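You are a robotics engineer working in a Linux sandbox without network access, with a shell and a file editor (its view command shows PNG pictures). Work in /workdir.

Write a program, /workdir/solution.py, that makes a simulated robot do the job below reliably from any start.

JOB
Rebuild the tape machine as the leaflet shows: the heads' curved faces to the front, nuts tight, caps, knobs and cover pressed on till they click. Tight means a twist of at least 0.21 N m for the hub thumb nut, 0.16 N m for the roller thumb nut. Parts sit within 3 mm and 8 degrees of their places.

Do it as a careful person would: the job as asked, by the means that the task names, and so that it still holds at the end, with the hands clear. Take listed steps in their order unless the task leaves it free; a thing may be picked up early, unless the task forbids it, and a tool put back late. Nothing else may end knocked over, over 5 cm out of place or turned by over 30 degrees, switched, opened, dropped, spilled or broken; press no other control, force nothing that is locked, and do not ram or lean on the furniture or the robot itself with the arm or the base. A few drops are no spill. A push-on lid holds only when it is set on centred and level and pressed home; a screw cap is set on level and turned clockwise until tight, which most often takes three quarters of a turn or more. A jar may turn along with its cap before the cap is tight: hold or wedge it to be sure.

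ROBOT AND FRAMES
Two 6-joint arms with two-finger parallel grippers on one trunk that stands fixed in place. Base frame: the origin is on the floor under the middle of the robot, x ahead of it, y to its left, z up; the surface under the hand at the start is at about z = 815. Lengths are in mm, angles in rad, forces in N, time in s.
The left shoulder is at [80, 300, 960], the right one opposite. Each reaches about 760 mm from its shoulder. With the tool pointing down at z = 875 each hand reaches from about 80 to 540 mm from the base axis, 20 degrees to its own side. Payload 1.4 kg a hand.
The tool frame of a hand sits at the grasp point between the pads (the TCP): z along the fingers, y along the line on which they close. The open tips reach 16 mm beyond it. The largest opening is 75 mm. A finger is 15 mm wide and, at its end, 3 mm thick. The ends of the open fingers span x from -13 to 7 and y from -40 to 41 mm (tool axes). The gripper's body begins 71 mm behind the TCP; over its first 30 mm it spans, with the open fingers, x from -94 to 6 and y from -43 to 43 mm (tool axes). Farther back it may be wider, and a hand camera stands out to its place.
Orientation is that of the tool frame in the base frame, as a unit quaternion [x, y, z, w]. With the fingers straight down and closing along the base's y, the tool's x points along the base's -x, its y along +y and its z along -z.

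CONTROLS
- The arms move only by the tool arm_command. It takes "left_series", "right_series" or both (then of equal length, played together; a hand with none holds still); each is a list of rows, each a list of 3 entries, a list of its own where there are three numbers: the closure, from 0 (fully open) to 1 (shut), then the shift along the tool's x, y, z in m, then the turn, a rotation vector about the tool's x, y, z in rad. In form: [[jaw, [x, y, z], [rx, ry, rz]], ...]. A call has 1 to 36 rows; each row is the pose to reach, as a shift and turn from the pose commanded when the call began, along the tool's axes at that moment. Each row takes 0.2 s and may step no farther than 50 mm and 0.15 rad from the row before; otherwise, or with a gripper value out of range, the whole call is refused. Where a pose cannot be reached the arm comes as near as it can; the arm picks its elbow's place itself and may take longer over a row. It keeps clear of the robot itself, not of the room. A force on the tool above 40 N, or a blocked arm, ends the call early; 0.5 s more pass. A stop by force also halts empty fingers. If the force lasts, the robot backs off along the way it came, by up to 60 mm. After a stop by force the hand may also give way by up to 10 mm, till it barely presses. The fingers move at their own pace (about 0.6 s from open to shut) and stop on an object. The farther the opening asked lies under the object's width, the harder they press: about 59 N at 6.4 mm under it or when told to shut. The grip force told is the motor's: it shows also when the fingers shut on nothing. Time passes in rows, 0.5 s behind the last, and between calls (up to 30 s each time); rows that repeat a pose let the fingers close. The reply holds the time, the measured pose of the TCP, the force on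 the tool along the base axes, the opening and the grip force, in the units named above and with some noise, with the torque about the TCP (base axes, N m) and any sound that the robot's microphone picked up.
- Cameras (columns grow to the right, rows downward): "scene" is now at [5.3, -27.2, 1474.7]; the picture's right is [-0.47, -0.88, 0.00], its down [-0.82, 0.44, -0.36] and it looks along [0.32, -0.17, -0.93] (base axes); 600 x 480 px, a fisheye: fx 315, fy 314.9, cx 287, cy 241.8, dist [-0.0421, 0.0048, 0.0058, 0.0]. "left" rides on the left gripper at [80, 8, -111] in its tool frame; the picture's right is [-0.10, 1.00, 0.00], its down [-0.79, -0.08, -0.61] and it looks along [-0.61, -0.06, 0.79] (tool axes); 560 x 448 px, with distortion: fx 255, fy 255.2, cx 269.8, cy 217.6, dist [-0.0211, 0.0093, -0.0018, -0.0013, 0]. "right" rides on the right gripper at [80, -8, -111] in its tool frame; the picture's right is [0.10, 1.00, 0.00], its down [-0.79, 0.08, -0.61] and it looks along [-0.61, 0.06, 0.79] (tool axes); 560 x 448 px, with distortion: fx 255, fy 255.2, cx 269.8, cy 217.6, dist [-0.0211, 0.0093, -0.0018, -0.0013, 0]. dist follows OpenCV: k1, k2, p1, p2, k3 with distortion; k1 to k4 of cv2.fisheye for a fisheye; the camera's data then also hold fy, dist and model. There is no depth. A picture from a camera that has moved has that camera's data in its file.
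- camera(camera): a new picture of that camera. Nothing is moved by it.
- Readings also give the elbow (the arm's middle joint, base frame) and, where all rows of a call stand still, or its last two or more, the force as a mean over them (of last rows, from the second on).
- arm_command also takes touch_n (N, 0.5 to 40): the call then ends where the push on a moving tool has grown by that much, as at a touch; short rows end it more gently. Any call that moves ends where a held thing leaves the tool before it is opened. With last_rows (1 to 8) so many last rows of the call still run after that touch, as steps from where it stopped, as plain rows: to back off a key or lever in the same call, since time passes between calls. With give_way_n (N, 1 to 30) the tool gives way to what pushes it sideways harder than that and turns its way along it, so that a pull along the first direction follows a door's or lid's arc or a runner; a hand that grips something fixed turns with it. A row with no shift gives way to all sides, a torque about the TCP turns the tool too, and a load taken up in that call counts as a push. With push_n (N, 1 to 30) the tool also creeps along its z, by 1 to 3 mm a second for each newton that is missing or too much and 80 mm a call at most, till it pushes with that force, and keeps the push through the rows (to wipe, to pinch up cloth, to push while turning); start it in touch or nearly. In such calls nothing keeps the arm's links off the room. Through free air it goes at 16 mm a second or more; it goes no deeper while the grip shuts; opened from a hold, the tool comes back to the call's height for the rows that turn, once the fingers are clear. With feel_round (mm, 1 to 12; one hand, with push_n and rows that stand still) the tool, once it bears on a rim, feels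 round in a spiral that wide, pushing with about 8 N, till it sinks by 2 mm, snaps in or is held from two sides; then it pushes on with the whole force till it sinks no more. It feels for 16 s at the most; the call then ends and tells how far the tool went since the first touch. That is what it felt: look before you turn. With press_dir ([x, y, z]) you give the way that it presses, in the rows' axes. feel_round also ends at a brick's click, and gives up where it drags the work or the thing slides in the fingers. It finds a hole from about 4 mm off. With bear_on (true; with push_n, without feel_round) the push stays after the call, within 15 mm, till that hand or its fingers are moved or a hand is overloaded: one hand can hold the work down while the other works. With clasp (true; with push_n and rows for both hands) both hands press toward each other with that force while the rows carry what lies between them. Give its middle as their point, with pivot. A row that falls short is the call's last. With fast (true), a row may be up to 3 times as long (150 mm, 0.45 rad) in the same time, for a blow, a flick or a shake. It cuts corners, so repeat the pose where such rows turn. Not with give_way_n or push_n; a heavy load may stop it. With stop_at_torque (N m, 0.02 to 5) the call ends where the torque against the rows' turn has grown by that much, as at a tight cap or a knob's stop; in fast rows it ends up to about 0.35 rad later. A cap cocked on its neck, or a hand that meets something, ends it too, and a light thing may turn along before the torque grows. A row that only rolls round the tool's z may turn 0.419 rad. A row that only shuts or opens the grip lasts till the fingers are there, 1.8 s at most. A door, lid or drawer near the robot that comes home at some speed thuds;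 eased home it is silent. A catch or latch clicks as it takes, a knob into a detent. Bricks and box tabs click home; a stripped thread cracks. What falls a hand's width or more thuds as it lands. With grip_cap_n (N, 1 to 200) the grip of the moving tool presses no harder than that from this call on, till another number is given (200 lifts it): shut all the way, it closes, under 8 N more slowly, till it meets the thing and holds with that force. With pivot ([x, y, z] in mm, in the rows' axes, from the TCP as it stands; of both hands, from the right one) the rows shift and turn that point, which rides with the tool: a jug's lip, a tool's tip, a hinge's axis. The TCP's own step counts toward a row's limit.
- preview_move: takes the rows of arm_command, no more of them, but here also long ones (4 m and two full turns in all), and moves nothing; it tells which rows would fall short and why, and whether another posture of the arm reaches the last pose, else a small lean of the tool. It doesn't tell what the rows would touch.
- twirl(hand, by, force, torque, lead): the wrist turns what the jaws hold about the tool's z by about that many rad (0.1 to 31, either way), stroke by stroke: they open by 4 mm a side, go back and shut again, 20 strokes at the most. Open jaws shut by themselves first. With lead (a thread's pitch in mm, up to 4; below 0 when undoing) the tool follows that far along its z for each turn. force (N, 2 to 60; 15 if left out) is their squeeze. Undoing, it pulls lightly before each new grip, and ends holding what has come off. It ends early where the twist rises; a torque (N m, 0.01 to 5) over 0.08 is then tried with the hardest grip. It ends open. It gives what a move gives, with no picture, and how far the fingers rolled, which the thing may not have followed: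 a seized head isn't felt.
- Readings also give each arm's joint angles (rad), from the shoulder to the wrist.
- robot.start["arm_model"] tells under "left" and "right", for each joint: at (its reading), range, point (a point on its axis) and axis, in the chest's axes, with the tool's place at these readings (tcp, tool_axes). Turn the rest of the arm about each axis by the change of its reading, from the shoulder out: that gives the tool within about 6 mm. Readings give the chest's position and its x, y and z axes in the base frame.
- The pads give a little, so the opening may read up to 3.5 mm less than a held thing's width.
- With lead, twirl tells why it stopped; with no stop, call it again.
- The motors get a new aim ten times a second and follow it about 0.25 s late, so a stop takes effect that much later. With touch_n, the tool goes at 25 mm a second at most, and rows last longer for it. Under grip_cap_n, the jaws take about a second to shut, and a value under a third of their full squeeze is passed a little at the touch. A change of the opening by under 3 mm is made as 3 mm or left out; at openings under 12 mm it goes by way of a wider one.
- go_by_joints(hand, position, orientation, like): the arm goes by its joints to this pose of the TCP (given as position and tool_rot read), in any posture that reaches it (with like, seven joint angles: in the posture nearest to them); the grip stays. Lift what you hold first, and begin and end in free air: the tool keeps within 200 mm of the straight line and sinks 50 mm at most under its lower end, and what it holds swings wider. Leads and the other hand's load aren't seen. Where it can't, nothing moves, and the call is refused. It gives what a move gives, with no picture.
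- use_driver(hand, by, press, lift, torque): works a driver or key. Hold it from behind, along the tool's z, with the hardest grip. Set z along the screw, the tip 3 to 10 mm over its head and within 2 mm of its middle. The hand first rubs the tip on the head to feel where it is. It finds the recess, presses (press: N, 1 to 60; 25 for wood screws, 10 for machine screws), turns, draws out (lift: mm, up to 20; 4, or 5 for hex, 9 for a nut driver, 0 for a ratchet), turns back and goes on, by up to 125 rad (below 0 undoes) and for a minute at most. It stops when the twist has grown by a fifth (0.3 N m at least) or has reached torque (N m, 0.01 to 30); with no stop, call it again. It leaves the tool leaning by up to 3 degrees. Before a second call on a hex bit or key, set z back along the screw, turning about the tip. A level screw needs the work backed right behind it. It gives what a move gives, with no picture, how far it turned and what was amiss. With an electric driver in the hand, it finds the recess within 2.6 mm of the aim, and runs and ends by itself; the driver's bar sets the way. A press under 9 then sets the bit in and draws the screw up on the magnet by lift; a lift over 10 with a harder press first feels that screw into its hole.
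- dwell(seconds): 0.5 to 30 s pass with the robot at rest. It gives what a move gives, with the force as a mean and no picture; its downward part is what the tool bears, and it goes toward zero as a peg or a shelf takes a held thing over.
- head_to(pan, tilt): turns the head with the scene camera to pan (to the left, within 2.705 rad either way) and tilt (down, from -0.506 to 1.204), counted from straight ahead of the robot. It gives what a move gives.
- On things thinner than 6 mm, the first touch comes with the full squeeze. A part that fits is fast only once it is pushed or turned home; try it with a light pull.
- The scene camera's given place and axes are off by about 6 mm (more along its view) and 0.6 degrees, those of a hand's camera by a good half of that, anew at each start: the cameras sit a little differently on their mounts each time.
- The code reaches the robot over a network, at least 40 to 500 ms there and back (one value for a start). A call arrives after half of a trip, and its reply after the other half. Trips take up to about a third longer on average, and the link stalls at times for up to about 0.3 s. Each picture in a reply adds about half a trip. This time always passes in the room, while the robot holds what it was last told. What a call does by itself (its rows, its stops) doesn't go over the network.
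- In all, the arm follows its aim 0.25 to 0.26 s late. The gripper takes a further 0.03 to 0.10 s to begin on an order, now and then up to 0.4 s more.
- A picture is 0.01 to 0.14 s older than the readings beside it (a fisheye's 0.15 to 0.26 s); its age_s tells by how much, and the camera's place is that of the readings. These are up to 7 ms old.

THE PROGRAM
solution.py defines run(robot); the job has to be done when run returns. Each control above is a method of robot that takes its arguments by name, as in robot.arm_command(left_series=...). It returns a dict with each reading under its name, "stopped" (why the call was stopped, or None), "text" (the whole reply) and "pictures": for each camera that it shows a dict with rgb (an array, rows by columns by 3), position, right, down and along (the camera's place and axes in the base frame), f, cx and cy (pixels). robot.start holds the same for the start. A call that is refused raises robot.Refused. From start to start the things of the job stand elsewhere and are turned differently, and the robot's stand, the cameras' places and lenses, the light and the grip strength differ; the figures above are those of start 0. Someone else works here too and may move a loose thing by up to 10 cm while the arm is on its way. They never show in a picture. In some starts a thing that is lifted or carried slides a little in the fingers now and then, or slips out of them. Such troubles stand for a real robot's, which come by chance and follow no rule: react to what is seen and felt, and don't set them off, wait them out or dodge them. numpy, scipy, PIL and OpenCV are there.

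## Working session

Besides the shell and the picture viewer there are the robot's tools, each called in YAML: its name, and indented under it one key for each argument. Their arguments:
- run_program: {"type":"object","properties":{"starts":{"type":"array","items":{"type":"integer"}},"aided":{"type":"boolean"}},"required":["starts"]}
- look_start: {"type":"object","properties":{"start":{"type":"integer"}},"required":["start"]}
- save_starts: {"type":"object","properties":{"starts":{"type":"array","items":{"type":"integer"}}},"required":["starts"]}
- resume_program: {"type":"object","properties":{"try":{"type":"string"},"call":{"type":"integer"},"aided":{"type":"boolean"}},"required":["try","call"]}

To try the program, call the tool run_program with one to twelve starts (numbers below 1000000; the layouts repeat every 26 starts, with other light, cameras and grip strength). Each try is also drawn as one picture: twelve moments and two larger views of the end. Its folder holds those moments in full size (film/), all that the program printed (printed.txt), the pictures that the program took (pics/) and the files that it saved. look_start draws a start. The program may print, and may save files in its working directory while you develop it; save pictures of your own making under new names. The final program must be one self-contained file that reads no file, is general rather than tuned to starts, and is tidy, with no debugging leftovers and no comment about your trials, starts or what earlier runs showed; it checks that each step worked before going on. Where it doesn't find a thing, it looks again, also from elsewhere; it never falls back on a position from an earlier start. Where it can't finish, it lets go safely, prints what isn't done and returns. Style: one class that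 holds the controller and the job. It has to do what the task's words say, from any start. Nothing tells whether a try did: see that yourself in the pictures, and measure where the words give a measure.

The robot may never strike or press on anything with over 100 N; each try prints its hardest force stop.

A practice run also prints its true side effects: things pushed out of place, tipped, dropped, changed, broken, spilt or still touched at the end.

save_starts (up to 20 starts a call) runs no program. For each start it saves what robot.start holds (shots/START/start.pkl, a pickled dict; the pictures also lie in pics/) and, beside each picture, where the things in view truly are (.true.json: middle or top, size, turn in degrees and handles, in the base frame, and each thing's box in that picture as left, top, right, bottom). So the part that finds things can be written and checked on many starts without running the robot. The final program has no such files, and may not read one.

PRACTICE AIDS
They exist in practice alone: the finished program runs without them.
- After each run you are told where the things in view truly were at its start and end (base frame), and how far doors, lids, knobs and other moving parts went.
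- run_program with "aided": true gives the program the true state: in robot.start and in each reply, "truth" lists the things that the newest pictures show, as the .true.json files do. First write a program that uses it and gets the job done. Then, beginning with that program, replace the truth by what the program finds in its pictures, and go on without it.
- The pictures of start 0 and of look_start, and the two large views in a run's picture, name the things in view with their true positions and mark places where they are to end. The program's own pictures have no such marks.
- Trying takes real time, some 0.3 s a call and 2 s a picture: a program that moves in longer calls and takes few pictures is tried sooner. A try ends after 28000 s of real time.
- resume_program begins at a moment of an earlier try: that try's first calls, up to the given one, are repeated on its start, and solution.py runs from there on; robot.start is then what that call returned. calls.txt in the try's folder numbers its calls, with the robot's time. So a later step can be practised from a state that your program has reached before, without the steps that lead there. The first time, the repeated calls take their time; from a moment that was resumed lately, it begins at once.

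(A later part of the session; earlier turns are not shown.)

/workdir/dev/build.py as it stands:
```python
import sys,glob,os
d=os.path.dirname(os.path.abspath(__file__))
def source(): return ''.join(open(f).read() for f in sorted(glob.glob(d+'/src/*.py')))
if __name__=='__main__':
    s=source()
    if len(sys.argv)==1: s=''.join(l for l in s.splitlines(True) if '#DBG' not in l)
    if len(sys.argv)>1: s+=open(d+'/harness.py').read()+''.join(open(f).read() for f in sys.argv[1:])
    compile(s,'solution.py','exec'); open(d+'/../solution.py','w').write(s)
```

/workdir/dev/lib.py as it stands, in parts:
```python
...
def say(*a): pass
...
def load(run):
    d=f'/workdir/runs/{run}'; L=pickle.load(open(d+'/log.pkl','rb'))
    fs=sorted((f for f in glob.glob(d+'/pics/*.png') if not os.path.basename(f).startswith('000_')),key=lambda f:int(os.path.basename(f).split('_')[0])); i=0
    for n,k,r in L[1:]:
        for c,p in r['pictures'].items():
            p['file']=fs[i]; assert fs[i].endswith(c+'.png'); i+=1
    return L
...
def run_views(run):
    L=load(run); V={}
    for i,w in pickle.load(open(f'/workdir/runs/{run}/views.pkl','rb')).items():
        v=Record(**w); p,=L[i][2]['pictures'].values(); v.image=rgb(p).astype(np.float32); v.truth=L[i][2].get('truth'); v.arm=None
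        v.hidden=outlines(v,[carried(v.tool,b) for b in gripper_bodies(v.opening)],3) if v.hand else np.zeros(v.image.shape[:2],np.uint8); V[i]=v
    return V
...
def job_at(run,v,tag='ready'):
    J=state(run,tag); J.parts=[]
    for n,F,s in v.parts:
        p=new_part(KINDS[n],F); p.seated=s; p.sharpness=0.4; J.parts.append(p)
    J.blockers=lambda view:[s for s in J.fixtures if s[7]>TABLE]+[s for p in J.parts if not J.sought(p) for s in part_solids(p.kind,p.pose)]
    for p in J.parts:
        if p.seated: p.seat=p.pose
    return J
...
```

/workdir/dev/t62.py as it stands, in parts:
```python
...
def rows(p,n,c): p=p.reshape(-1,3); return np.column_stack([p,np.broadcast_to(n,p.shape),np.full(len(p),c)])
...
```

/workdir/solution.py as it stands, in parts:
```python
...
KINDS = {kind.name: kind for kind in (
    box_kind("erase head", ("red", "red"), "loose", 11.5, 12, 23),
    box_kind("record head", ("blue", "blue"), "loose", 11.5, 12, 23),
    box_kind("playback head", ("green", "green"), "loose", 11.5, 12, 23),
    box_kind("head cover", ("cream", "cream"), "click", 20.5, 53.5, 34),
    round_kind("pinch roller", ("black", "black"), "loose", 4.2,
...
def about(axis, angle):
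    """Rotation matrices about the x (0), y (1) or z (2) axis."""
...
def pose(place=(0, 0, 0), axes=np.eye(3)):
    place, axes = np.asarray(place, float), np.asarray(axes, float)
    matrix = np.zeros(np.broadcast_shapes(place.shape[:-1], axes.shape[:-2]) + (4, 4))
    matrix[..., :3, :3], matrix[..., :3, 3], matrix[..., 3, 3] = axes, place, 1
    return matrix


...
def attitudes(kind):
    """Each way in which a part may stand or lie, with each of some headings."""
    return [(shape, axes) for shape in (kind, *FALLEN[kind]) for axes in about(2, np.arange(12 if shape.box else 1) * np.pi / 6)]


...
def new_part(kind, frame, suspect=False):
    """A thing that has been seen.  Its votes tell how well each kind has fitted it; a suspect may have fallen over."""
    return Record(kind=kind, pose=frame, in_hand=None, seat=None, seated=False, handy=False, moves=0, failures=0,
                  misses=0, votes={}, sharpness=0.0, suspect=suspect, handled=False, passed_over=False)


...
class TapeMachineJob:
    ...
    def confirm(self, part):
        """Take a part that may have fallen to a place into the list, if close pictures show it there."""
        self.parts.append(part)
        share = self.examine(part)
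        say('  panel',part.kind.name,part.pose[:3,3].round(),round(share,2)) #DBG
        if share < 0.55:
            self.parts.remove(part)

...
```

```bash
cd /workdir/dev; export OMP_NUM_THREADS=1; cat > t149.py <<'EOF'
from lib import *
for d in sorted(glob.glob('/workdir/runs/0[45]*/log.pkl')):
    run=d.split('/')[-2]; L=pickle.load(open(d,'rb'))
    for i,(n,k,r) in enumerate(L):
        if i and r.get('stopped') and 'passed its limit' in r['stopped']:
            h='left' if 'left hand' in r['stopped'] else 'right'; rows=k.get(h+'_series'); prev=[x for x in L[:i] if h+'_position' in x[2]][-1][2]
            print(run,i,r['stopped'][8:18],len(rows),'from',np.round(prev[h+'_position']),'to',np.round(r[h+'_position']),'F',np.round(r[h+'_contact_force']),'w',r[h+'_gripper_width'],'last',np.round(np.array(rows[-1][1])*1000),np.round(rows[-1][2],2),{a:b for a,b in k.items() if 'series' not in a},'q',np.round(r[h+'_joint angles'],2))
EOF
python3 t149.py | tr -s ' ' | cut -c1-260
```

```text
043_start313 58 in row 5 ( 13 from [ 642. -183. 796.] to [ 650. -179. 786.] F [-8. -3. -3.] w 70.0 last [-10. 1. 5.] [ 0. -0.03 0.02] {} q [0.21 1.31 0. 0.53 0.8 1.62 0.13]
043_start317 486 in row 3 ( 3 from [373. 325. 847.] to [378. 326. 851.] F [ 0. -1. 1.] w 18.4 last [ 9. -0. 7.] [0. 0.03 0. ] {} q [-0.07 0.32 0. 1.97 0.7 1.6 0.01]
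044_start313 74 in row 4 ( 5 from [ 658. -177. 788.] to [ 643. -179. 774.] F [ 3. 1. -2.] w 0.0 last [ 6. -0. 1.] [ 0. 0.02 -0.01] {} q [0.21 1.34 0. 0.52 0.83 1.62 0.12]
048_start334 213 in row 7 ( 9 from [320. 152. 858.] to [322. 149. 859.] F [4. 6. 0.] w 22.8 last [ 1. -0. -0.] [ 0. 0. -0.] {} q [1.04 0.9 0. 1.01 0.88 1.56 0.01]
049_start1000 105 in row 7 ( 8 from [ 357. -165. 870.] to [ 360. -168. 870.] F [ 0. -0. 0.] w 35.0 last [ 0. -3. 4.] [ 0. 0. -0.] {} q [0.43 0.07 0. 2.23 0.38 1.61 0. ]
050_start1015 44 in row 5 ( 5 from [ 667. -174. 802.] to [ 648. -179. 778.] F [-8. -2. -0.] w 70.0 last [-35. 1. -31.] [-0.01 -0.09 0.01] {} q [0.21 1.33 0. 0.52 0.81 1.62 0.12]
050_start1016 204 in row 4 ( 4 from [ 240. -393. 787.] to [ 241. -393. 776.] F [-1. -1. -0.] w 40.1 last [ 1. 1. 23.] [ 0. 0. -0.] {} q [-0.33 0.06 0. 2.69 0.35 1.49 -1.75]
053_start1051 381 in row 4 ( 5 from [ 522. -465. 767.] to [ 522. -464. 762.] F [10. -3. -2.] w 42.1 last [1. 2. 4.] [-0. -0. -0.] {} q [-0.33 1.1 0. 1. 0.89 1.6 0.03]
```

```bash
cd /workdir/dev; export OMP_NUM_THREADS=1; cat > t150.py <<'EOF'
from lib import *
import re
for run in ('053_start1042','051_start1037','042_start317','050_start1012'):
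    lines=open(f'../runs/{run}/out.txt').read().split('\n'); V=run_views(run); out=[]
    for i,l in enumerate(lines):
        if not l.startswith('  panel') or float(l.split()[-1])<.55: continue
        m=re.match(r'  examine (\d+) (\w+) ([a-z ]+) \[([^\]]*)\] \[([^\]]*)\] (\S+)',lines[i-1]); v=V[int(m[1])]; kind=KINDS[m[3]]
        shape=min((s for s,a in attitudes(kind)),key=lambda s:np.abs(s.attitude[2,:3]-np.array(m[4].split(),float)).sum())
        J=job_at(run,v); del J.blockers; J.parts=[q for q in J.parts if q.seated]; J.working=v.arm=J.arms[v.hand]; v.arm.last_view=v; v.arm.angles=v.angles
        J.examine=lambda p:float(l.split()[-1]); p=new_part(shape,pose(np.array(m[5].split(),float),about(2,float(m[6])))); J.confirm(p); out.append(p in J.parts)
    print(run,out)
EOF
python3 t150.py; python3 build.py; cd ..; awk '{ if (length>m) m=length } END {print m, NR}' solution.py; python3 -c "import ast;ast.parse(open('/workdir/solution.py').read());print('ok')"; grep -c "say(\|DBG" solution.py; cp solution.py dev/final_054.py; rm -rf dev/src_054; cp -r dev/src dev/src_054
```

```text
053_start1042 [False, False, False, False, False, False, False, False]
051_start1037 [True]
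042_start317 [True]
050_start1012 [False, False, False, False, False, False, False, False, False, False, False, False, False, False]
148 2670
ok
0
```

run_program:
  starts: [348,349,350,351,352,353,354,355,356,357,358,359]
  aided: false

```text
start 348: the program ran to its end; ended at 1457 s after 522 calls; force stops 0; side effects: none; picture: runs/054_start348/film.png
truly, at the start (base frame, mm): reel table middle [476.0, 362.0, 747.0], turned 176.0 degrees; hub adaptor middle [502.0, 479.0, 753.0], turned 61.0 degrees; guide roller middle [320.0, 586.0, 750.0], turned -69.0 degrees; reel table middle [516.0, -295.0, 747.0], turned 92.0 degrees; hub adaptor middle [486.0, -182.0, 753.0], turned -170.0 degrees; guide roller middle [230.0, 61.0, 750.0], turned -57.0 degrees; erase head middle [300.0, 423.0, 751.0], turned -89.0 degrees; record head middle [231.0, 379.0, 751.0], turned -96.0 degrees; playback head middle [284.0, 353.0, 751.0], turned -56.0 degrees; capstan sleeve middle [374.0, 300.0, 752.0], turned -120.0 degrees; pinch roller middle [324.0, -402.0, 750.0], turned 70.0 degrees; hub thumb nut middle [331.0, 291.0, 748.0], turned -93.0 degrees; roller cap middle [413.0, 492.0, 747.0], turned 66.0 degrees; level knob middle [235.0, 459.0, 750.0], turned 169.0 degrees; hub thumb nut middle [370.0, -154.0, 748.0], turned -104.0 degrees; roller cap middle [476.0, -354.0, 747.0], turned -87.0 degrees
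truly, at the end (base frame, mm): reel table middle [430.0, 187.0, 822.0], turned 169.0 degrees; hub adaptor middle [430.0, 187.0, 842.0], turned 32.0 degrees; guide roller middle [330.0, 227.0, 825.0], turned -137.0 degrees; reel table middle [430.0, -43.0, 822.0], turned 130.0 degrees; hub adaptor middle [430.0, -43.0, 842.0], turned -96.0 degrees; guide roller middle [330.0, -83.0, 825.0], turned -14.0 degrees; capstan sleeve middle [347.0, -16.0, 827.0], turned 179.0 degrees; pinch roller middle [309.0, -22.0, 825.0], turned 137.0 degrees; hub thumb nut middle [430.0, 187.0, 863.0], turned 88.0 degrees; roller cap middle [330.0, 227.0, 843.0], turned 20.0 degrees; level knob middle [277.0, 197.0, 827.0], turned 93.0 degrees; hub thumb nut middle [430.0, -43.0, 863.0], turned 75.0 degrees; roller cap middle [330.0, -83.0, 843.0], turned -40.0 degrees; level knob middle [277.0, 142.0, 827.0], turned 51.0 degrees; head cover middle [335.0, 72.0, 832.0], turned -90.0 degrees; roller thumb nut middle [309.0, -22.0, 843.0], turned 8.0 degrees
The tape machine is rebuilt.

start 349: the program ran to its end; ended at 1339 s after 524 calls; force stops 0; side effects: none; picture: runs/054_start349/film.png
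truly, at the start (base frame, mm): reel table middle [609.0, 82.0, 747.0], turned -127.0 degrees; hub adaptor middle [507.0, 495.0, 753.0], turned 86.0 degrees; guide roller middle [615.0, 236.0, 750.0], turned 136.0 degrees; reel table middle [565.0, -336.0, 747.0], turned -137.0 degrees; hub adaptor middle [525.0, -466.0, 753.0], turned 99.0 degrees; guide roller middle [394.0, -468.0, 750.0], turned 0.0 degrees; erase head middle [305.0, 238.0, 751.0], turned -79.0 degrees; record head middle [394.0, 335.0, 751.0], turned -41.0 degrees; playback head middle [238.0, 250.0, 751.0], turned -89.0 degrees; capstan sleeve middle [329.0, 380.0, 752.0], turned 131.0 degrees; pinch roller middle [599.0, -34.0, 750.0], turned 171.0 degrees; hub thumb nut middle [360.0, 253.0, 748.0], turned -102.0 degrees; roller cap middle [517.0, 382.0, 747.0], turned -116.0 degrees; level knob middle [349.0, 302.0, 750.0], turned -85.0 degrees; hub thumb nut middle [420.0, -243.0, 748.0], turned -75.0 degrees; roller cap middle [377.0, -383.0, 747.0], turned 165.0 degrees
truly, at the end (base frame, mm): reel table middle [480.0, 137.0, 822.0], turned -97.0 degrees; hub adaptor middle [480.0, 137.0, 842.0], turned 23.0 degrees; guide roller middle [381.0, 177.0, 825.0], turned 143.0 degrees; reel table middle [480.0, -93.0, 822.0], turned -109.0 degrees; hub adaptor middle [480.0, -93.0, 842.0], turned 143.0 degrees; guide roller middle [380.0, -133.0, 825.0], turned 52.0 degrees; capstan sleeve middle [397.0, -66.0, 827.0], turned 114.0 degrees; pinch roller middle [359.0, -72.0, 825.0], turned 31.0 degrees; hub thumb nut middle [480.0, 137.0, 863.0], turned -106.0 degrees; roller cap middle [380.0, 177.0, 843.0], turned -146.0 degrees; level knob middle [327.0, 147.0, 827.0], turned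 -115.0 degrees; hub thumb nut middle [480.0, -93.0, 863.0], turned -70.0 degrees; roller cap middle [380.0, -133.0, 843.0], turned -158.0 degrees; level knob middle [327.0, 92.0, 827.0], turned 159.0 degrees; head cover middle [385.0, 22.0, 832.0], turned 90.0 degrees; roller thumb nut middle [359.0, -72.0, 843.0], turned 8.0 degrees
The tape machine is rebuilt.

start 350: the program ran to its end; ended at 1362 s after 477 calls; force stops 0; side effects: none; picture: runs/054_start350/film.png
truly, at the start (base frame, mm): reel table middle [493.0, 375.0, 747.0], turned 57.0 degrees; hub adaptor middle [649.0, 175.0, 753.0], turned -111.0 degrees; guide roller middle [629.0, -32.0, 750.0], turned -158.0 degrees; reel table middle [621.0, -342.0, 747.0], turned 124.0 degrees; hub adaptor middle [280.0, -529.0, 753.0], turned -133.0 degrees; guide roller middle [638.0, -131.0, 750.0], turned 64.0 degrees; erase head middle [355.0, 247.0, 751.0], turned -8.0 degrees; record head middle [294.0, 196.0, 751.0], turned -146.0 degrees; playback head middle [391.0, 181.0, 751.0], turned -129.0 degrees; capstan sleeve middle [497.0, 175.0, 752.0], turned -121.0 degrees; pinch roller middle [263.0, -261.0, 750.0], turned 117.0 degrees; hub thumb nut middle [566.0, 143.0, 748.0], turned -102.0 degrees; roller cap middle [355.0, 334.0, 747.0], turned -33.0 degrees; level knob middle [488.0, 256.0, 750.0], turned -88.0 degrees; roller cap middle [385.0, -479.0, 747.0], turned -136.0 degrees; level knob middle [428.0, -360.0, 750.0], turned -75.0 degrees
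truly, at the end (base frame, mm): reel table middle [480.0, 37.0, 822.0], turned 12.0 degrees; hub adaptor middle [480.0, 37.0, 842.0], turned -134.0 degrees; guide roller middle [380.0, 77.0, 825.0], turned 180.0 degrees; reel table middle [479.0, -193.0, 822.0], turned 147.0 degrees; hub adaptor middle [480.0, -194.0, 842.0], turned -67.0 degrees; guide roller middle [380.0, -233.0, 825.0], turned 115.0 degrees; erase head middle [383.0, -44.0, 831.0], turned -91.0 degrees; pinch roller middle [359.0, -172.0, 825.0], turned 50.0 degrees; hub thumb nut middle [480.0, 37.0, 863.0], turned 17.0 degrees; roller cap middle [380.0, 77.0, 843.0], turned -78.0 degrees; level knob middle [327.0, 47.0, 827.0], turned -122.0 degrees; hub thumb nut middle [480.0, -193.0, 863.0], turned 14.0 degrees; roller cap middle [380.0, -233.0, 843.0], turned -98.0 degrees; level knob middle [327.0, -8.0, 827.0], turned -15.0 degrees; head cover middle [385.0, -78.0, 832.0], turned 90.0 degrees; roller thumb nut middle [359.0, -172.0, 843.0], turned -35.0 degrees
The tape machine is rebuilt.

start 351: the program ran to its end; ended at 1344 s after 480 calls; force stops 0; side effects: none; picture: runs/054_start351/film.png
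truly, at the start (base frame, mm): reel table middle [724.0, 388.0, 747.0], turned 163.0 degrees; hub adaptor middle [271.0, 533.0, 753.0], turned -53.0 degrees; guide roller middle [249.0, 211.0, 750.0], turned 110.0 degrees; reel table middle [628.0, -258.0, 747.0], turned -72.0 degrees; hub adaptor middle [495.0, -254.0, 753.0], turned 9.0 degrees; guide roller middle [574.0, -186.0, 750.0], turned 71.0 degrees; erase head middle [249.0, 331.0, 751.0], turned -104.0 degrees; record head middle [356.0, 445.0, 751.0], turned -127.0 degrees; playback head middle [326.0, 362.0, 751.0], turned -143.0 degrees; capstan sleeve middle [270.0, 422.0, 752.0], turned 77.0 degrees; pinch roller middle [282.0, 50.0, 750.0], turned -105.0 degrees; hub thumb nut middle [433.0, 404.0, 748.0], turned -109.0 degrees; roller cap middle [480.0, 531.0, 747.0], turned -82.0 degrees; level knob middle [429.0, 497.0, 750.0], turned -100.0 degrees; hub thumb nut middle [480.0, -181.0, 748.0], turned -77.0 degrees; roller cap middle [364.0, -220.0, 747.0], turned -31.0 degrees
truly, at the end (base frame, mm): reel table middle [480.0, 237.0, 822.0], turned 156.0 degrees; hub adaptor middle [480.0, 237.0, 842.0], turned -113.0 degrees; guide roller middle [380.0, 277.0, 825.0], turned 177.0 degrees; reel table middle [480.0, 7.0, 822.0], turned -42.0 degrees; hub adaptor middle [480.0, 7.0, 842.0], turned 39.0 degrees; guide roller middle [380.0, -33.0, 825.0], turned 93.0 degrees; capstan sleeve middle [397.0, 34.0, 827.0], turned 16.0 degrees; pinch roller middle [359.0, 28.0, 825.0], turned -165.0 degrees; hub thumb nut middle [480.0, 237.0, 863.0], turned -138.0 degrees; roller cap middle [380.0, 277.0, 843.0], turned -144.0 degrees; level knob middle [327.0, 247.0, 827.0], turned -137.0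 degrees; hub thumb nut middle [480.0, 7.0, 863.0], turned -61.0 degrees; roller cap middle [380.0, -33.0, 843.0], turned -1.0 degrees; level knob middle [327.0, 192.0, 827.0], turned -26.0 degrees; head cover middle [385.0, 122.0, 832.0], turned -90.0 degrees; roller thumb nut middle [359.0, 28.0, 843.0], turned -86.0 degrees
The tape machine is rebuilt.

start 352: the program ran to its end; ended at 1006 s after 291 calls; force stops 0; side effects: none; picture: runs/054_start352/film.png
truly, at the start (base frame, mm): reel table middle [701.0, 257.0, 747.0], turned 85.0 degrees; hub adaptor middle [402.0, 534.0, 753.0], turned -30.0 degrees; guide roller middle [382.0, 372.0, 750.0], turned 127.0 degrees; hub adaptor middle [475.0, -487.0, 753.0], turned 9.0 degrees; guide roller middle [598.0, -334.0, 750.0], turned -125.0 degrees; erase head middle [458.0, 385.0, 751.0], turned -72.0 degrees; record head middle [302.0, 265.0, 751.0], turned -78.0 degrees; playback head middle [435.0, 300.0, 751.0], turned -73.0 degrees; capstan sleeve middle [391.0, 300.0, 752.0], turned 21.0 degrees; pinch roller middle [313.0, -4.0, 750.0], turned -125.0 degrees; hub thumb nut middle [524.0, 307.0, 748.0], turned 69.0 degrees; roller cap middle [610.0, 449.0, 747.0], turned -121.0 degrees; level knob middle [423.0, 462.0, 750.0], turned -55.0 degrees; hub thumb nut middle [538.0, -240.0, 748.0], turned -110.0 degrees; roller cap middle [465.0, -229.0, 747.0], turned -37.0 degrees; level knob middle [315.0, -317.0, 750.0], turned -12.0 degrees
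truly, at the end (base frame, mm): reel table middle [701.0, 257.0, 747.0], turned 85.0 degrees; hub adaptor middle [402.0, 534.0, 753.0], turned -30.0 degrees; guide roller middle [382.0, 372.0, 750.0], turned 127.0 degrees; reel table middle [664.0, -263.0, 747.0], turned -112.0 degrees; hub adaptor middle [475.0, -487.0, 753.0], turned 9.0 degrees; guide roller middle [598.0, -334.0, 750.0], turned -125.0 degrees; erase head middle [433.0, 56.0, 831.0], turned -90.0 degrees; record head middle [432.0, 22.0, 831.0], turned -90.0 degrees; playback head middle [371.0, 300.0, 751.0], turned -1.0 degrees; capstan sleeve middle [333.0, 291.0, 747.0], turned -95.0 degrees; pinch roller middle [313.0, -4.0, 750.0], turned -125.0 degrees; hub thumb nut middle [524.0, 307.0, 748.0], turned 69.0 degrees; roller cap middle [610.0, 449.0, 747.0], turned -121.0 degrees; level knob middle [423.0, 462.0, 750.0], turned -55.0 degrees; hub thumb nut middle [538.0, -240.0, 748.0], turned -110.0 degrees; level knob middle [315.0, -317.0, 750.0], turned -12.0 degrees
Trying again: stopped in row 9 (left hand): the held thing left the tool; the commanded pose is now the measured one.
Stopped: no playback head was found.  Not done: playback head, pinch roller, capstan sleeve, roller thumb nut, head cover, guide roller, roller cap, reel table, hub adaptor, hub thumb nut, level knob.

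start 353: the program ran to its end; ended at 1269 s after 450 calls; force stops 0; side effects: none; picture: runs/054_start353/film.png
truly, at the start (base frame, mm): reel table middle [597.0, 113.0, 747.0], turned -162.0 degrees; hub adaptor middle [362.0, 515.0, 753.0], turned -156.0 degrees; guide roller middle [297.0, 415.0, 750.0], turned -66.0 degrees; reel table middle [614.0, -218.0, 747.0], turned 154.0 degrees; hub adaptor middle [473.0, -475.0, 753.0], turned -14.0 degrees; guide roller middle [516.0, -273.0, 750.0], turned 100.0 degrees; erase head middle [359.0, 345.0, 751.0], turned 26.0 degrees; record head middle [294.0, 296.0, 751.0], turned -57.0 degrees; playback head middle [261.0, 152.0, 751.0], turned -169.0 degrees; pinch roller middle [280.0, -68.0, 750.0], turned -24.0 degrees; hub thumb nut middle [524.0, 299.0, 748.0], turned -116.0 degrees; roller cap middle [505.0, 364.0, 747.0], turned -62.0 degrees; level knob middle [470.0, 284.0, 750.0], turned 88.0 degrees; hub thumb nut middle [418.0, -222.0, 748.0], turned -124.0 degrees; roller cap middle [349.0, -419.0, 747.0], turned -61.0 degrees; level knob middle [260.0, -362.0, 750.0], turned -64.0 degrees
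truly, at the end (base frame, mm): reel table middle [480.0, 137.0, 822.0], turned 169.0 degrees; hub adaptor middle [480.0, 137.0, 842.0], turned 151.0 degrees; guide roller middle [380.0, 177.0, 825.0], turned -111.0 degrees; reel table middle [480.0, -93.0, 822.0], turned 176.0 degrees; hub adaptor middle [480.0, -93.0, 842.0], turned 38.0 degrees; guide roller middle [379.0, -133.0, 825.0], turned 121.0 degrees; capstan sleeve middle [397.0, -66.0, 827.0], turned -34.0 degrees; pinch roller middle [359.0, -72.0, 825.0], turned 14.0 degrees; hub thumb nut middle [480.0, 137.0, 863.0], turned -141.0 degrees; roller cap middle [380.0, 177.0, 843.0], turned -94.0 degrees; level knob middle [327.0, 147.0, 827.0], turned 57.0 degrees; hub thumb nut middle [480.0, -93.0, 863.0], turned 179.0 degrees; roller cap middle [380.0, -133.0, 843.0], turned -8.0 degrees; level knob middle [327.0, 92.0, 827.0], turned 48.0 degrees; head cover middle [385.0, 22.0, 832.0], turned -90.0 degrees; roller thumb nut middle [359.0, -72.0, 843.0], turned 152.0 degrees
The tape machine is rebuilt.

start 354: the program ran to its end; ended at 1560 s after 564 calls; force stops 0; side effects: none; picture: runs/054_start354/film.png
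truly, at the start (base frame, mm): reel table middle [727.0, 194.0, 747.0], turned 107.0 degrees; hub adaptor middle [644.0, 387.0, 753.0], turned -50.0 degrees; guide roller middle [544.0, 228.0, 750.0], turned 36.0 degrees; reel table middle [665.0, -542.0, 747.0], turned 11.0 degrees; hub adaptor middle [381.0, -253.0, 753.0], turned -173.0 degrees; guide roller middle [345.0, -406.0, 750.0], turned -53.0 degrees; erase head middle [407.0, 195.0, 751.0], turned -59.0 degrees; record head middle [377.0, 120.0, 751.0], turned -61.0 degrees; playback head middle [464.0, 125.0, 751.0], turned -48.0 degrees; capstan sleeve middle [489.0, 356.0, 752.0], turned -12.0 degrees; pinch roller middle [389.0, -547.0, 750.0], turned 160.0 degrees; hub thumb nut middle [584.0, 164.0, 748.0], turned -91.0 degrees; roller cap middle [430.0, 289.0, 747.0], turned -66.0 degrees; level knob middle [410.0, 243.0, 750.0], turned 4.0 degrees; roller cap middle [570.0, -455.0, 747.0], turned -81.0 degrees; level knob middle [462.0, -563.0, 750.0], turned -69.0 degrees
truly, at the end (base frame, mm): reel table middle [580.0, -13.0, 822.0], turned 71.0 degrees; hub adaptor middle [581.0, -13.0, 842.0], turned -93.0 degrees; guide roller middle [480.0, 27.0, 825.0], turned 7.0 degrees; reel table middle [580.0, -243.0, 822.0], turned 41.0 degrees; hub adaptor middle [580.0, -243.0, 842.0], turned -165.0 degrees; guide roller middle [480.0, -283.0, 825.0], turned -31.0 degrees; erase head middle [483.0, -94.0, 831.0], turned -91.0 degrees; pinch roller middle [459.0, -222.0, 825.0], turned -158.0 degrees; hub thumb nut middle [580.0, -13.0, 863.0], turned -130.0 degrees; roller cap middle [480.0, 27.0, 843.0], turned -96.0 degrees; level knob middle [427.0, -3.0, 827.0], turned -26.0 degrees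; hub thumb nut middle [580.0, -243.0, 863.0], turned -126.0 degrees; roller cap middle [480.0, -283.0, 843.0], turned -59.0 degrees; level knob middle [427.0, -58.0, 827.0], turned 0.0 degrees; head cover middle [485.0, -128.0, 832.0], turned 90.0 degrees; roller thumb nut middle [459.0, -222.0, 843.0], turned -29.0 degrees
Trying again: stopped in row 9 (right hand): the held thing left the tool; the commanded pose is now the measured one.
The tape machine is rebuilt.

start 355: the program ran to its end; ended at 1442 s after 559 calls; force stops 0; side effects: none; picture: runs/054_start355/film.png
truly, at the start (base frame, mm): hub adaptor middle [343.0, 573.0, 753.0], turned 75.0 degrees; guide roller middle [469.0, 640.0, 750.0], turned -107.0 degrees; reel table middle [615.0, -158.0, 747.0], turned 132.0 degrees; hub adaptor middle [347.0, -389.0, 753.0], turned 112.0 degrees; guide roller middle [656.0, -279.0, 750.0], turned 16.0 degrees; erase head middle [352.0, 447.0, 751.0], turned 14.0 degrees; record head middle [428.0, 465.0, 751.0], turned -109.0 degrees; playback head middle [399.0, 397.0, 751.0], turned -110.0 degrees; capstan sleeve middle [311.0, 326.0, 752.0], turned 117.0 degrees; pinch roller middle [591.0, -332.0, 750.0], turned -114.0 degrees; hub thumb nut middle [508.0, 406.0, 748.0], turned -72.0 degrees; roller cap middle [403.0, 522.0, 747.0], turned -79.0 degrees; level knob middle [307.0, 496.0, 750.0], turned -118.0 degrees; hub thumb nut middle [419.0, -158.0, 748.0], turned -90.0 degrees; roller cap middle [438.0, -268.0, 747.0], turned -107.0 degrees; level knob middle [314.0, -288.0, 750.0], turned -86.0 degrees
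truly, at the end (base frame, mm): reel table middle [530.0, 237.0, 822.0], turned -42.0 degrees; hub adaptor middle [530.0, 237.0, 842.0], turned 22.0 degrees; guide roller middle [430.0, 277.0, 825.0], turned -146.0 degrees; reel table middle [530.0, 7.0, 822.0], turned 146.0 degrees; hub adaptor middle [530.0, 7.0, 842.0], turned 156.0 degrees; guide roller middle [430.0, -33.0, 825.0], turned 53.0 degrees; capstan sleeve middle [447.0, 34.0, 827.0], turned 116.0 degrees; pinch roller middle [409.0, 28.0, 825.0], turned -69.0 degrees; hub thumb nut middle [530.0, 237.0, 863.0], turned -97.0 degrees; roller cap middle [430.0, 277.0, 843.0], turned -117.0 degrees; level knob middle [377.0, 247.0, 827.0], turned -164.0 degrees; hub thumb nut middle [530.0, 7.0, 863.0], turned -112.0 degrees; roller cap middle [430.0, -33.0, 843.0], turned -77.0 degrees; level knob middle [377.0, 192.0, 827.0], turned -65.0 degrees; head cover middle [435.0, 122.0, 832.0], turned -90.0 degrees; roller thumb nut middle [409.0, 28.0, 843.0], turned -50.0 degrees
The tape machine is rebuilt.

start 356: the program ran to its end; ended at 1196 s after 466 calls; force stops 0; side effects: none; picture: runs/054_start356/film.png
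truly, at the start (base frame, mm): reel table middle [628.0, 219.0, 747.0], turned 68.0 degrees; hub adaptor middle [656.0, 367.0, 753.0], turned 44.0 degrees; reel table middle [636.0, 74.0, 747.0], turned 148.0 degrees; hub adaptor middle [624.0, -377.0, 753.0], turned -13.0 degrees; guide roller middle [482.0, -322.0, 750.0], turned -170.0 degrees; erase head middle [283.0, 387.0, 751.0], turned 165.0 degrees; record head middle [259.0, 261.0, 751.0], turned 101.0 degrees; playback head middle [388.0, 304.0, 751.0], turned -98.0 degrees; capstan sleeve middle [548.0, 549.0, 752.0], turned 8.0 degrees; pinch roller middle [396.0, -397.0, 750.0], turned 32.0 degrees; hub thumb nut middle [496.0, 367.0, 748.0], turned -11.0 degrees; roller cap middle [443.0, 432.0, 747.0], turned -118.0 degrees; level knob middle [341.0, 375.0, 750.0], turned 17.0 degrees; hub thumb nut middle [504.0, -179.0, 748.0], turned -53.0 degrees; roller cap middle [540.0, -316.0, 747.0], turned 116.0 degrees; level knob middle [370.0, -256.0, 750.0], turned -84.0 degrees
truly, at the end (base frame, mm): reel table middle [480.0, 187.0, 822.0], turned 91.0 degrees; hub adaptor middle [480.0, 187.0, 842.0], turned 22.0 degrees; guide roller middle [380.0, 227.0, 825.0], turned -117.0 degrees; reel table middle [480.0, -43.0, 822.0], turned -167.0 degrees; hub adaptor middle [480.0, -43.0, 842.0], turned 32.0 degrees; guide roller middle [380.0, -83.0, 825.0], turned -132.0 degrees; capstan sleeve middle [397.0, -16.0, 827.0], turned -37.0 degrees; pinch roller middle [359.0, -22.0, 825.0], turned 85.0 degrees; hub thumb nut middle [480.0, 187.0, 863.0], turned -46.0 degrees; roller cap middle [380.0, 227.0, 843.0], turned -149.0 degrees; level knob middle [327.0, 197.0, 827.0], turned -20.0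 degrees; hub thumb nut middle [480.0, -43.0, 863.0], turned -118.0 degrees; roller cap middle [380.0, -83.0, 843.0], turned 140.0 degrees; level knob middle [327.0, 142.0, 827.0], turned -31.0 degrees; head cover middle [385.0, 72.0, 832.0], turned -90.0 degrees; roller thumb nut middle [359.0, -22.0, 843.0], turned 33.0 degrees
The tape machine is rebuilt.

start 357: the program ran to its end; ended at 2030 s after 698 calls; force stops 0; side effects: none; picture: runs/054_start357/film.png
truly, at the start (base frame, mm): reel table middle [648.0, 383.0, 747.0], turned -49.0 degrees; hub adaptor middle [492.0, 577.0, 753.0], turned 0.0 degrees; guide roller middle [417.0, 688.0, 750.0], turned 16.0 degrees; reel table middle [655.0, 70.0, 747.0], turned 64.0 degrees; hub adaptor middle [315.0, 98.0, 753.0], turned -153.0 degrees; guide roller middle [334.0, -174.0, 750.0], turned 141.0 degrees; erase head middle [422.0, 534.0, 751.0], turned -116.0 degrees; record head middle [319.0, 529.0, 751.0], turned -75.0 degrees; playback head middle [348.0, 461.0, 751.0], turned 159.0 degrees; capstan sleeve middle [304.0, 617.0, 752.0], turned 147.0 degrees; hub thumb nut middle [570.0, 461.0, 748.0], turned -115.0 degrees; roller cap middle [583.0, 543.0, 747.0], turned -125.0 degrees; level knob middle [364.0, 581.0, 750.0], turned -71.0 degrees; hub thumb nut middle [584.0, -75.0, 748.0], turned -125.0 degrees; roller cap middle [570.0, -147.0, 747.0], turned -53.0 degrees; level knob middle [430.0, -175.0, 750.0], turned -92.0 degrees
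truly, at the end (base frame, mm): reel table middle [530.0, 337.0, 822.0], turned -63.0 degrees; hub adaptor middle [530.0, 337.0, 842.0], turned -29.0 degrees; guide roller middle [430.0, 377.0, 825.0], turned -22.0 degrees; reel table middle [530.0, 107.0, 822.0], turned 93.0 degrees; hub adaptor middle [530.0, 107.0, 842.0], turned -176.0 degrees; guide roller middle [430.0, 67.0, 825.0], turned 161.0 degrees; capstan sleeve middle [447.0, 134.0, 827.0], turned 73.0 degrees; pinch roller middle [409.0, 127.0, 825.0], turned 58.0 degrees; hub thumb nut middle [530.0, 337.0, 863.0], turned 12.0 degrees; roller cap middle [430.0, 377.0, 843.0], turned -143.0 degrees; level knob middle [377.0, 347.0, 827.0], turned -100.0 degrees; hub thumb nut middle [530.0, 107.0, 863.0], turned -110.0 degrees; roller cap middle [430.0, 67.0, 843.0], turned -25.0 degrees; level knob middle [377.0, 292.0, 827.0], turned -47.0 degrees; head cover middle [435.0, 222.0, 832.0], turned -90.0 degrees; roller thumb nut middle [409.0, 128.0, 843.0], turned -65.0 degrees
truly, parts that move: tape machine deck rewind key slides from 0 (shut) to 2 (open) mm: -0 at the start, -0 to -0 on the way, -0 at the end; tape machine deck record key slides from 0 (shut) to 2 (open) mm: -0 at the start, -0 to -0 on the way, -0 at the end
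Trying again: what the fingers met is not as wide as the pinch roller.
Trying again: the fingers did not come down round the head cover.
Trying again: the playback head did not go onto its post.
The tape machine is rebuilt.

start 358: the program ran to its end; ended at 1359 s after 466 calls; force stops 0; side effects: none; picture: runs/054_start358/film.png
truly, at the start (base frame, mm): reel table middle [449.0, 352.0, 747.0], turned -121.0 degrees; hub adaptor middle [250.0, 394.0, 753.0], turned -87.0 degrees; guide roller middle [521.0, 272.0, 750.0], turned 83.0 degrees; reel table middle [573.0, -385.0, 747.0], turned 176.0 degrees; hub adaptor middle [219.0, -436.0, 753.0], turned 94.0 degrees; guide roller middle [557.0, -206.0, 750.0], turned -67.0 degrees; erase head middle [263.0, 292.0, 751.0], turned -111.0 degrees; record head middle [294.0, 188.0, 751.0], turned -116.0 degrees; playback head middle [232.0, 210.0, 751.0], turned -169.0 degrees; capstan sleeve middle [388.0, 457.0, 752.0], turned -116.0 degrees; pinch roller middle [396.0, -506.0, 750.0], turned 153.0 degrees; hub thumb nut middle [313.0, 273.0, 748.0], turned -102.0 degrees; roller cap middle [373.0, 390.0, 747.0], turned -84.0 degrees; level knob middle [410.0, 284.0, 750.0], turned 15.0 degrees; hub thumb nut middle [495.0, -275.0, 748.0], turned -128.0 degrees; roller cap middle [496.0, -437.0, 747.0], turned -87.0 degrees
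truly, at the end (base frame, mm): reel table middle [430.0, 87.0, 822.0], turned -159.0 degrees; hub adaptor middle [430.0, 87.0, 842.0], turned -176.0 degrees; guide roller middle [330.0, 127.0, 825.0], turned 53.0 degrees; reel table middle [430.0, -143.0, 822.0], turned -147.0 degrees; hub adaptor middle [430.0, -143.0, 842.0], turned 109.0 degrees; guide roller middle [330.0, -183.0, 825.0], turned -68.0 degrees; erase head middle [332.0, 6.0, 831.0], turned -91.0 degrees; pinch roller middle [309.0, -122.0, 825.0], turned -147.0 degrees; hub thumb nut middle [430.0, 87.0, 863.0], turned -142.0 degrees; roller cap middle [330.0, 127.0, 843.0], turned -129.0 degrees; level knob middle [277.0, 97.0, 827.0], turned -23.0 degrees; hub thumb nut middle [430.0, -143.0, 863.0], turned -74.0 degrees; roller cap middle [330.0, -183.0, 843.0], turned -49.0 degrees; level knob middle [277.0, 42.0, 827.0], turned -41.0 degrees; head cover middle [335.0, -28.0, 832.0], turned 90.0 degrees; roller thumb nut middle [309.0, -122.0, 843.0], turned -40.0 degrees
The tape machine is rebuilt.

start 359: the program ran to its end; ended at 1639 s after 587 calls; force stops 0; side effects: none; picture: runs/054_start359/film.png
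truly, at the start (base frame, mm): reel table middle [504.0, 239.0, 747.0], turned 118.0 degrees; hub adaptor middle [287.0, 164.0, 753.0], turned 31.0 degrees; guide roller middle [480.0, 12.0, 750.0], turned -44.0 degrees; reel table middle [606.0, -545.0, 747.0], turned 113.0 degrees; guide roller middle [309.0, -602.0, 750.0], turned -58.0 degrees; erase head middle [306.0, 90.0, 751.0], turned 155.0 degrees; record head middle [422.0, 106.0, 751.0], turned -106.0 degrees; playback head middle [323.0, -5.0, 751.0], turned -88.0 degrees; capstan sleeve middle [294.0, -195.0, 752.0], turned 80.0 degrees; pinch roller middle [389.0, -479.0, 750.0], turned -113.0 degrees; roller cap middle [420.0, 235.0, 747.0], turned -72.0 degrees; level knob middle [389.0, 180.0, 750.0], turned -107.0 degrees; hub thumb nut middle [519.0, -477.0, 748.0], turned -109.0 degrees; roller cap middle [346.0, -689.0, 747.0], turned -118.0 degrees; level knob middle [277.0, -661.0, 750.0], turned 98.0 degrees; head cover middle [279.0, -496.0, 757.0], turned -109.0 degrees
truly, at the end (base frame, mm): reel table middle [480.0, -113.0, 822.0], turned 88.0 degrees; hub adaptor middle [480.0, -113.0, 842.0], turned -7.0 degrees; guide roller middle [380.0, -73.0, 825.0], turned -5.0 degrees; reel table middle [480.0, -343.0, 822.0], turned 127.0 degrees; hub adaptor middle [480.0, -343.0, 842.0], turned -107.0 degrees; guide roller middle [380.0, -383.0, 825.0], turned -21.0 degrees; erase head middle [382.0, -194.0, 831.0], turned -91.0 degrees; capstan sleeve middle [397.0, -316.0, 827.0], turned -175.0 degrees; pinch roller middle [359.0, -322.0, 825.0], turned -69.0 degrees; hub thumb nut middle [480.0, -343.0, 863.0], turned 63.0 degrees; roller cap middle [380.0, -73.0, 843.0], turned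 -109.0 degrees; level knob middle [327.0, -103.0, 827.0], turned -144.0 degrees; hub thumb nut middle [480.0, -113.0, 863.0], turned -43.0 degrees; roller cap middle [380.0, -383.0, 843.0], turned -149.0 degrees; level knob middle [327.0, -158.0, 827.0], turned -171.0 degrees; head cover middle [385.0, -228.0, 832.0], turned 90.0 degrees
Trying again: the roller cap did not go onto its post.
The tape machine is rebuilt.
```

```bash
cd /workdir/runs/054_start352; awk '{printf "%s:%s:%s ", $1,int($2),substr($4,1,1)} END {print ""}' calls.txt | cut -c400-1500 | fold -w 200; ls pics | grep png | sed 's/.png//' | tr '\n' ' ' | sed 's/_scene/s/g;s/_left/l/g;s/_right/r/g' | fold -w 200; ls pics | grep -v png | head -3
```

```text
0:145:a 51:160:a 52:160:c 53:162:a 54:165:a 55:171:a 56:175:a 57:175:c 58:180:a 59:181:a 60:181:c 61:183:a 62:187:a 63:187:c 64:190:a 65:192:a 66:193:a 67:196:a 68:196:c 69:202:a 70:202:c 71:207:a 72:
210:a 73:211:a 74:211:c 75:213:a 76:217:a 77:217:c 78:220:a 79:222:a 80:224:a 81:227:a 82:229:a 83:232:a 84:234:a 85:235:a 86:238:a 87:238:c 88:243:a 89:243:c 90:248:a 91:250:a 92:250:c 93:252:a 94:25
5:a 95:256:a 96:257:a 97:262:a 98:263:h 99:264:d 100:265:c 101:266:h 102:267:d 103:268:c 104:269:h 105:270:d 106:270:c 107:289:a 108:290:a 109:290:c 110:302:a 111:302:c 112:313:a 113:313:c 114:329:a 1
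15:330:a 116:334:a 117:334:c 118:339:a 119:343:a 120:343:c 121:351:a 122:355:a 123:355:c 124:362:a 125:362:c 126:368:a 127:369:c 128:375:a 129:379:a 130:380:c 131:388:a 132:389:a 133:389:c 134:397:a 1
35:399:a 136:399:c 137:407:a 138:409:a 139:409:c 140:413:a 141:413:c 142:420:a 143:424:a 144:424:c 145:429:a 146:429:c 147:434:a 148:435:h 149:437:d 150:437:c 151:438:h 152:439:d 153:440:c 154:441:h 1
55:442:d 156:442:c 157:459:a 158:459:c 159:473:a 160:475:a 161:475:c 162:490:a 163:492:a 164:492:c 16
000l 000r 000s 006s 009s 012s 015s 018l 020l 023l 027r 030r 032r 035r 039r 043r 047r 059r 065r 071l 075l 078l 084l 086l 091l 094l 106l 108l 112l 121s 124s 127s 131r 133r 136r 141l 144r 148l 150l 152l 
156r 159r 163r 166r 168r 172l 174l 178s 181s 184s 186r 190r 193r 197r 200r 203r 205r 207r 210r 213r 215r 218r 221r 224l 226l 230r 232r 234r 237l 240r 243r 245r 247r 251s 254s 257s 260r 263r 267r 269r 
271r 273r 276r 279l 281l 284r 286r 288r 291r 293r 295r 297r 299r 303s 306s 309s 311r 313r 315r 318r 320r 323r 325r 327r 000_left.json
000_right.json
000_scene.json
```

View /workdir/runs/054_start352/film.png

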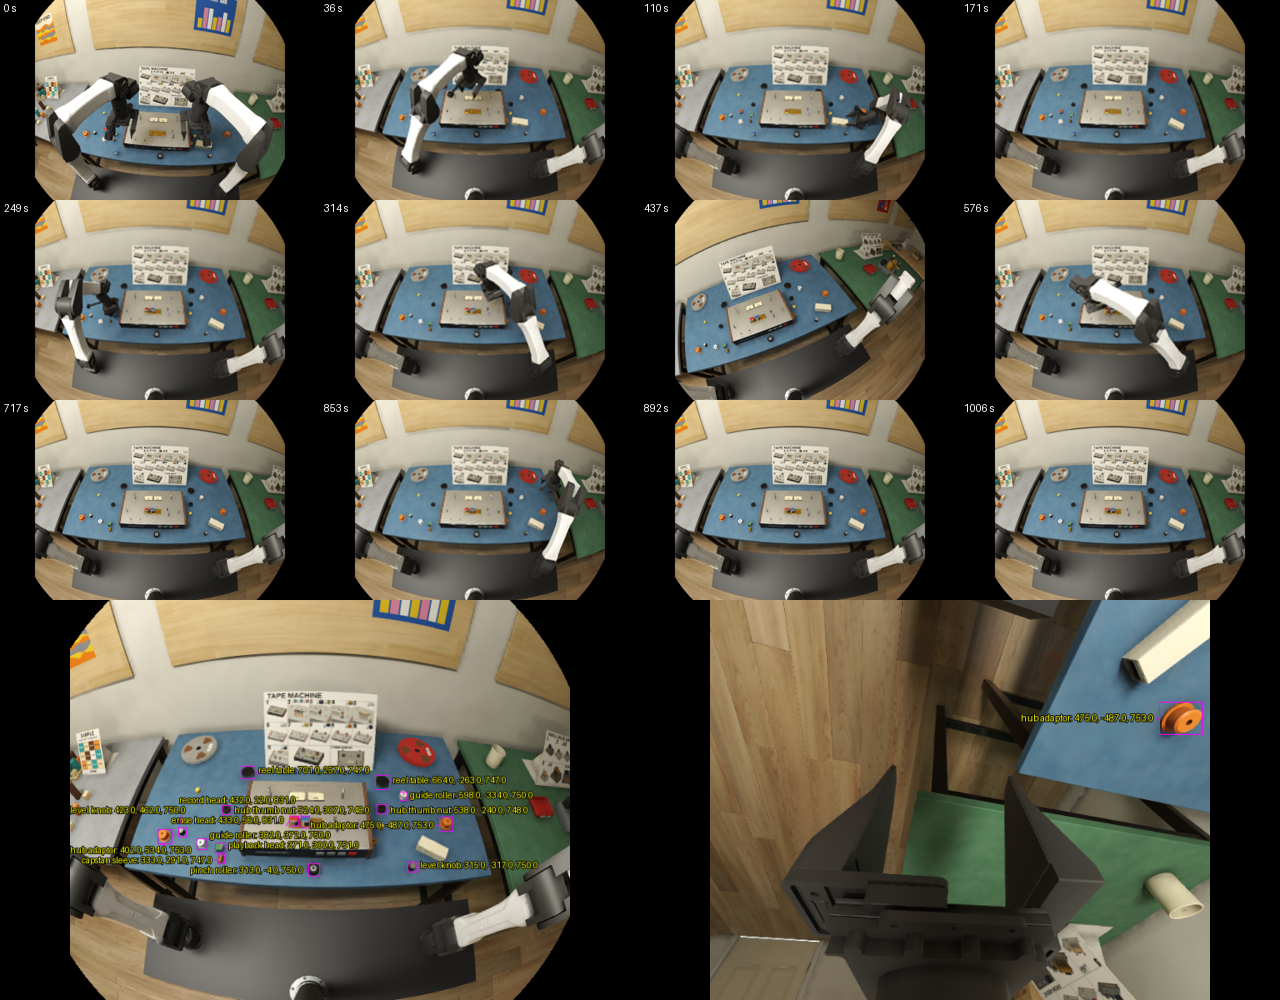

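```bash
cd /workdir/dev; grep -n "def look_with_head" -A14 src/50_class.py; grep -n "def take_picture\|def picture\|def view_of\|def new_view" -A14 src/*.py | cut -d- -f3- | head -40; grep -n "def locate" -A22 src/50_class.py; cat ../runs/054_start352/pics/121_scene.json | tr -d ' \n' | cut -c1-500
```

```text
251:    def look_with_head(self, pan, tilt):
252-        self.note_readings(self.robot.head_to(pan=float(pan), tilt=float(tilt)))
253-        self.note_readings(self.robot.dwell(seconds=0.5))
254-        view = self.take_picture("scene")
255-        view.pose = view.told if self.deck is None else inverse(self.deck) @ view.told
256-        return view
257-
258-    def find_deck(self):
259-        """Look about for the machine and make its frame the frame of all work."""
260-        pattern = np.full((76, 116, 3), (55, 100, 140), np.float32)
261-        for colour, x, y, deep, wide in (((130, 80, 55), 0, 0, 125, 200), ((170, 168, 155), 0, 0, 125, 188),
262-                                         ((170, 125, 25), -40, 0, 17, 50), ((235, 230, 190), 60, 0, 15, 55)):
263-            pattern[round(38 + (x - deep) / 4):round(38 + (x + deep) / 4),
264-                    round(58 + (y - wide) / 4):round(58 + (y + wide) / 4)] = colour
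265-        for pan, tilt in ((0, 0.95), (0.5, 0.95), (-0.5, 0.95), (0, 0.6)):
src/50_class.py:156:    def take_picture(self, camera):
        picture = self.robot.camera(camera=camera)["pictures"][camera]
        axes = Rotation.from_matrix(np.transpose([picture["right"], picture["down"], picture["along"]])).as_matrix()
        image = np.asarray(picture["rgb"], np.float32)
        return Record(image=image, told=pose(picture["position"], axes), hidden=np.zeros(image.shape[:2], np.uint8),
                      focal=np.array([picture["f"], picture.get("fy", picture["f"])]),
                      centre=np.array([picture["cx"], picture["cy"]]), fisheye=picture.get("model") == "fisheye",
                      distortion=np.array(picture.get("dist", np.zeros(5)), float), located=False, doubt=np.full(3, 10.0), arm=None)

    @staticmethod
    def camera_pose(arm, angles, errors):
        return true_tool(arm, angles, errors) @ true_mount(arm, errors[..., 16:22])

    def camera_slopes(self, arm, angles):
        """The camera's poses at these readings, and how each moves with each of the arm's errors."""
200:    def locate(self, view, spread):
201-        """Correct a view's pose by the deck's edges.  Returns the fit, or None where too little of the deck shows."""
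202-        def deck_for(twist):
203-            return view.pose @ inverse(from_twist(twist)) @ inverse(view.pose)
204-
205-        edges, fit = deck_edges(view.pose[:3, 3]), None
206-        edges = edges[unblocked(edges[:, :3], view.pose[:3, 3], self.solids(fixed=False), 2)]
207-        if np.sqrt(np.trace(spread[3:, 3:])) + np.sqrt(np.trace(spread[:3, :3])) / 400 < 0.03:
208-            fit = fit_edges(view, lambda eye: edges, deck_for, spread * 4)
209-        if fit is None or fit.seen > 60 and fit.share < 0.6:
210-            wider = spread + np.diag([2.5] * 3 + [0.006] * 3) ** 2
211-            fit = fit_edges(view, lambda eye: edges, deck_for, wider * 4, search_edges(view, edges, deck_for, wider))
212-        fit = fit if fit.hits >= 50 and fit.share >= 0.6 else None
213-        if fit:
214-            view.pose = view.pose @ from_twist(fit.values)
215-        ahead = view.pose[:3, :3] @ np.c_[np.eye(3), np.cross(np.eye(3), 140 * UP).T]
216-        view.doubt = np.sqrt(np.diag(ahead @ (fit.spread if fit else spread * 4) @ ahead.T))
217-        view.located = bool(fit) and (view.fisheye or view.doubt.max() < 0.8)
218-        return fit
219-
220-    def sight_fingers(self, arm, view):
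221-        """Learn from the fingers' outlines how the camera sits on its hand."""
222-        view.pose = np.eye(4)
{"position":[23.4,-31.3,1491.6],"right":[-0.4108,-0.9117,0.0],"down":[-0.7413,0.334,-0.5822],"along":[0.5308,-0.2392,-0.813],"f":315.0,"cx":287.0,"cy":241.8,"fy":314.9,"dist":[-0.0421,0.0048,0.0058,0.0],"model":"fisheye","age_s":0.186}
```

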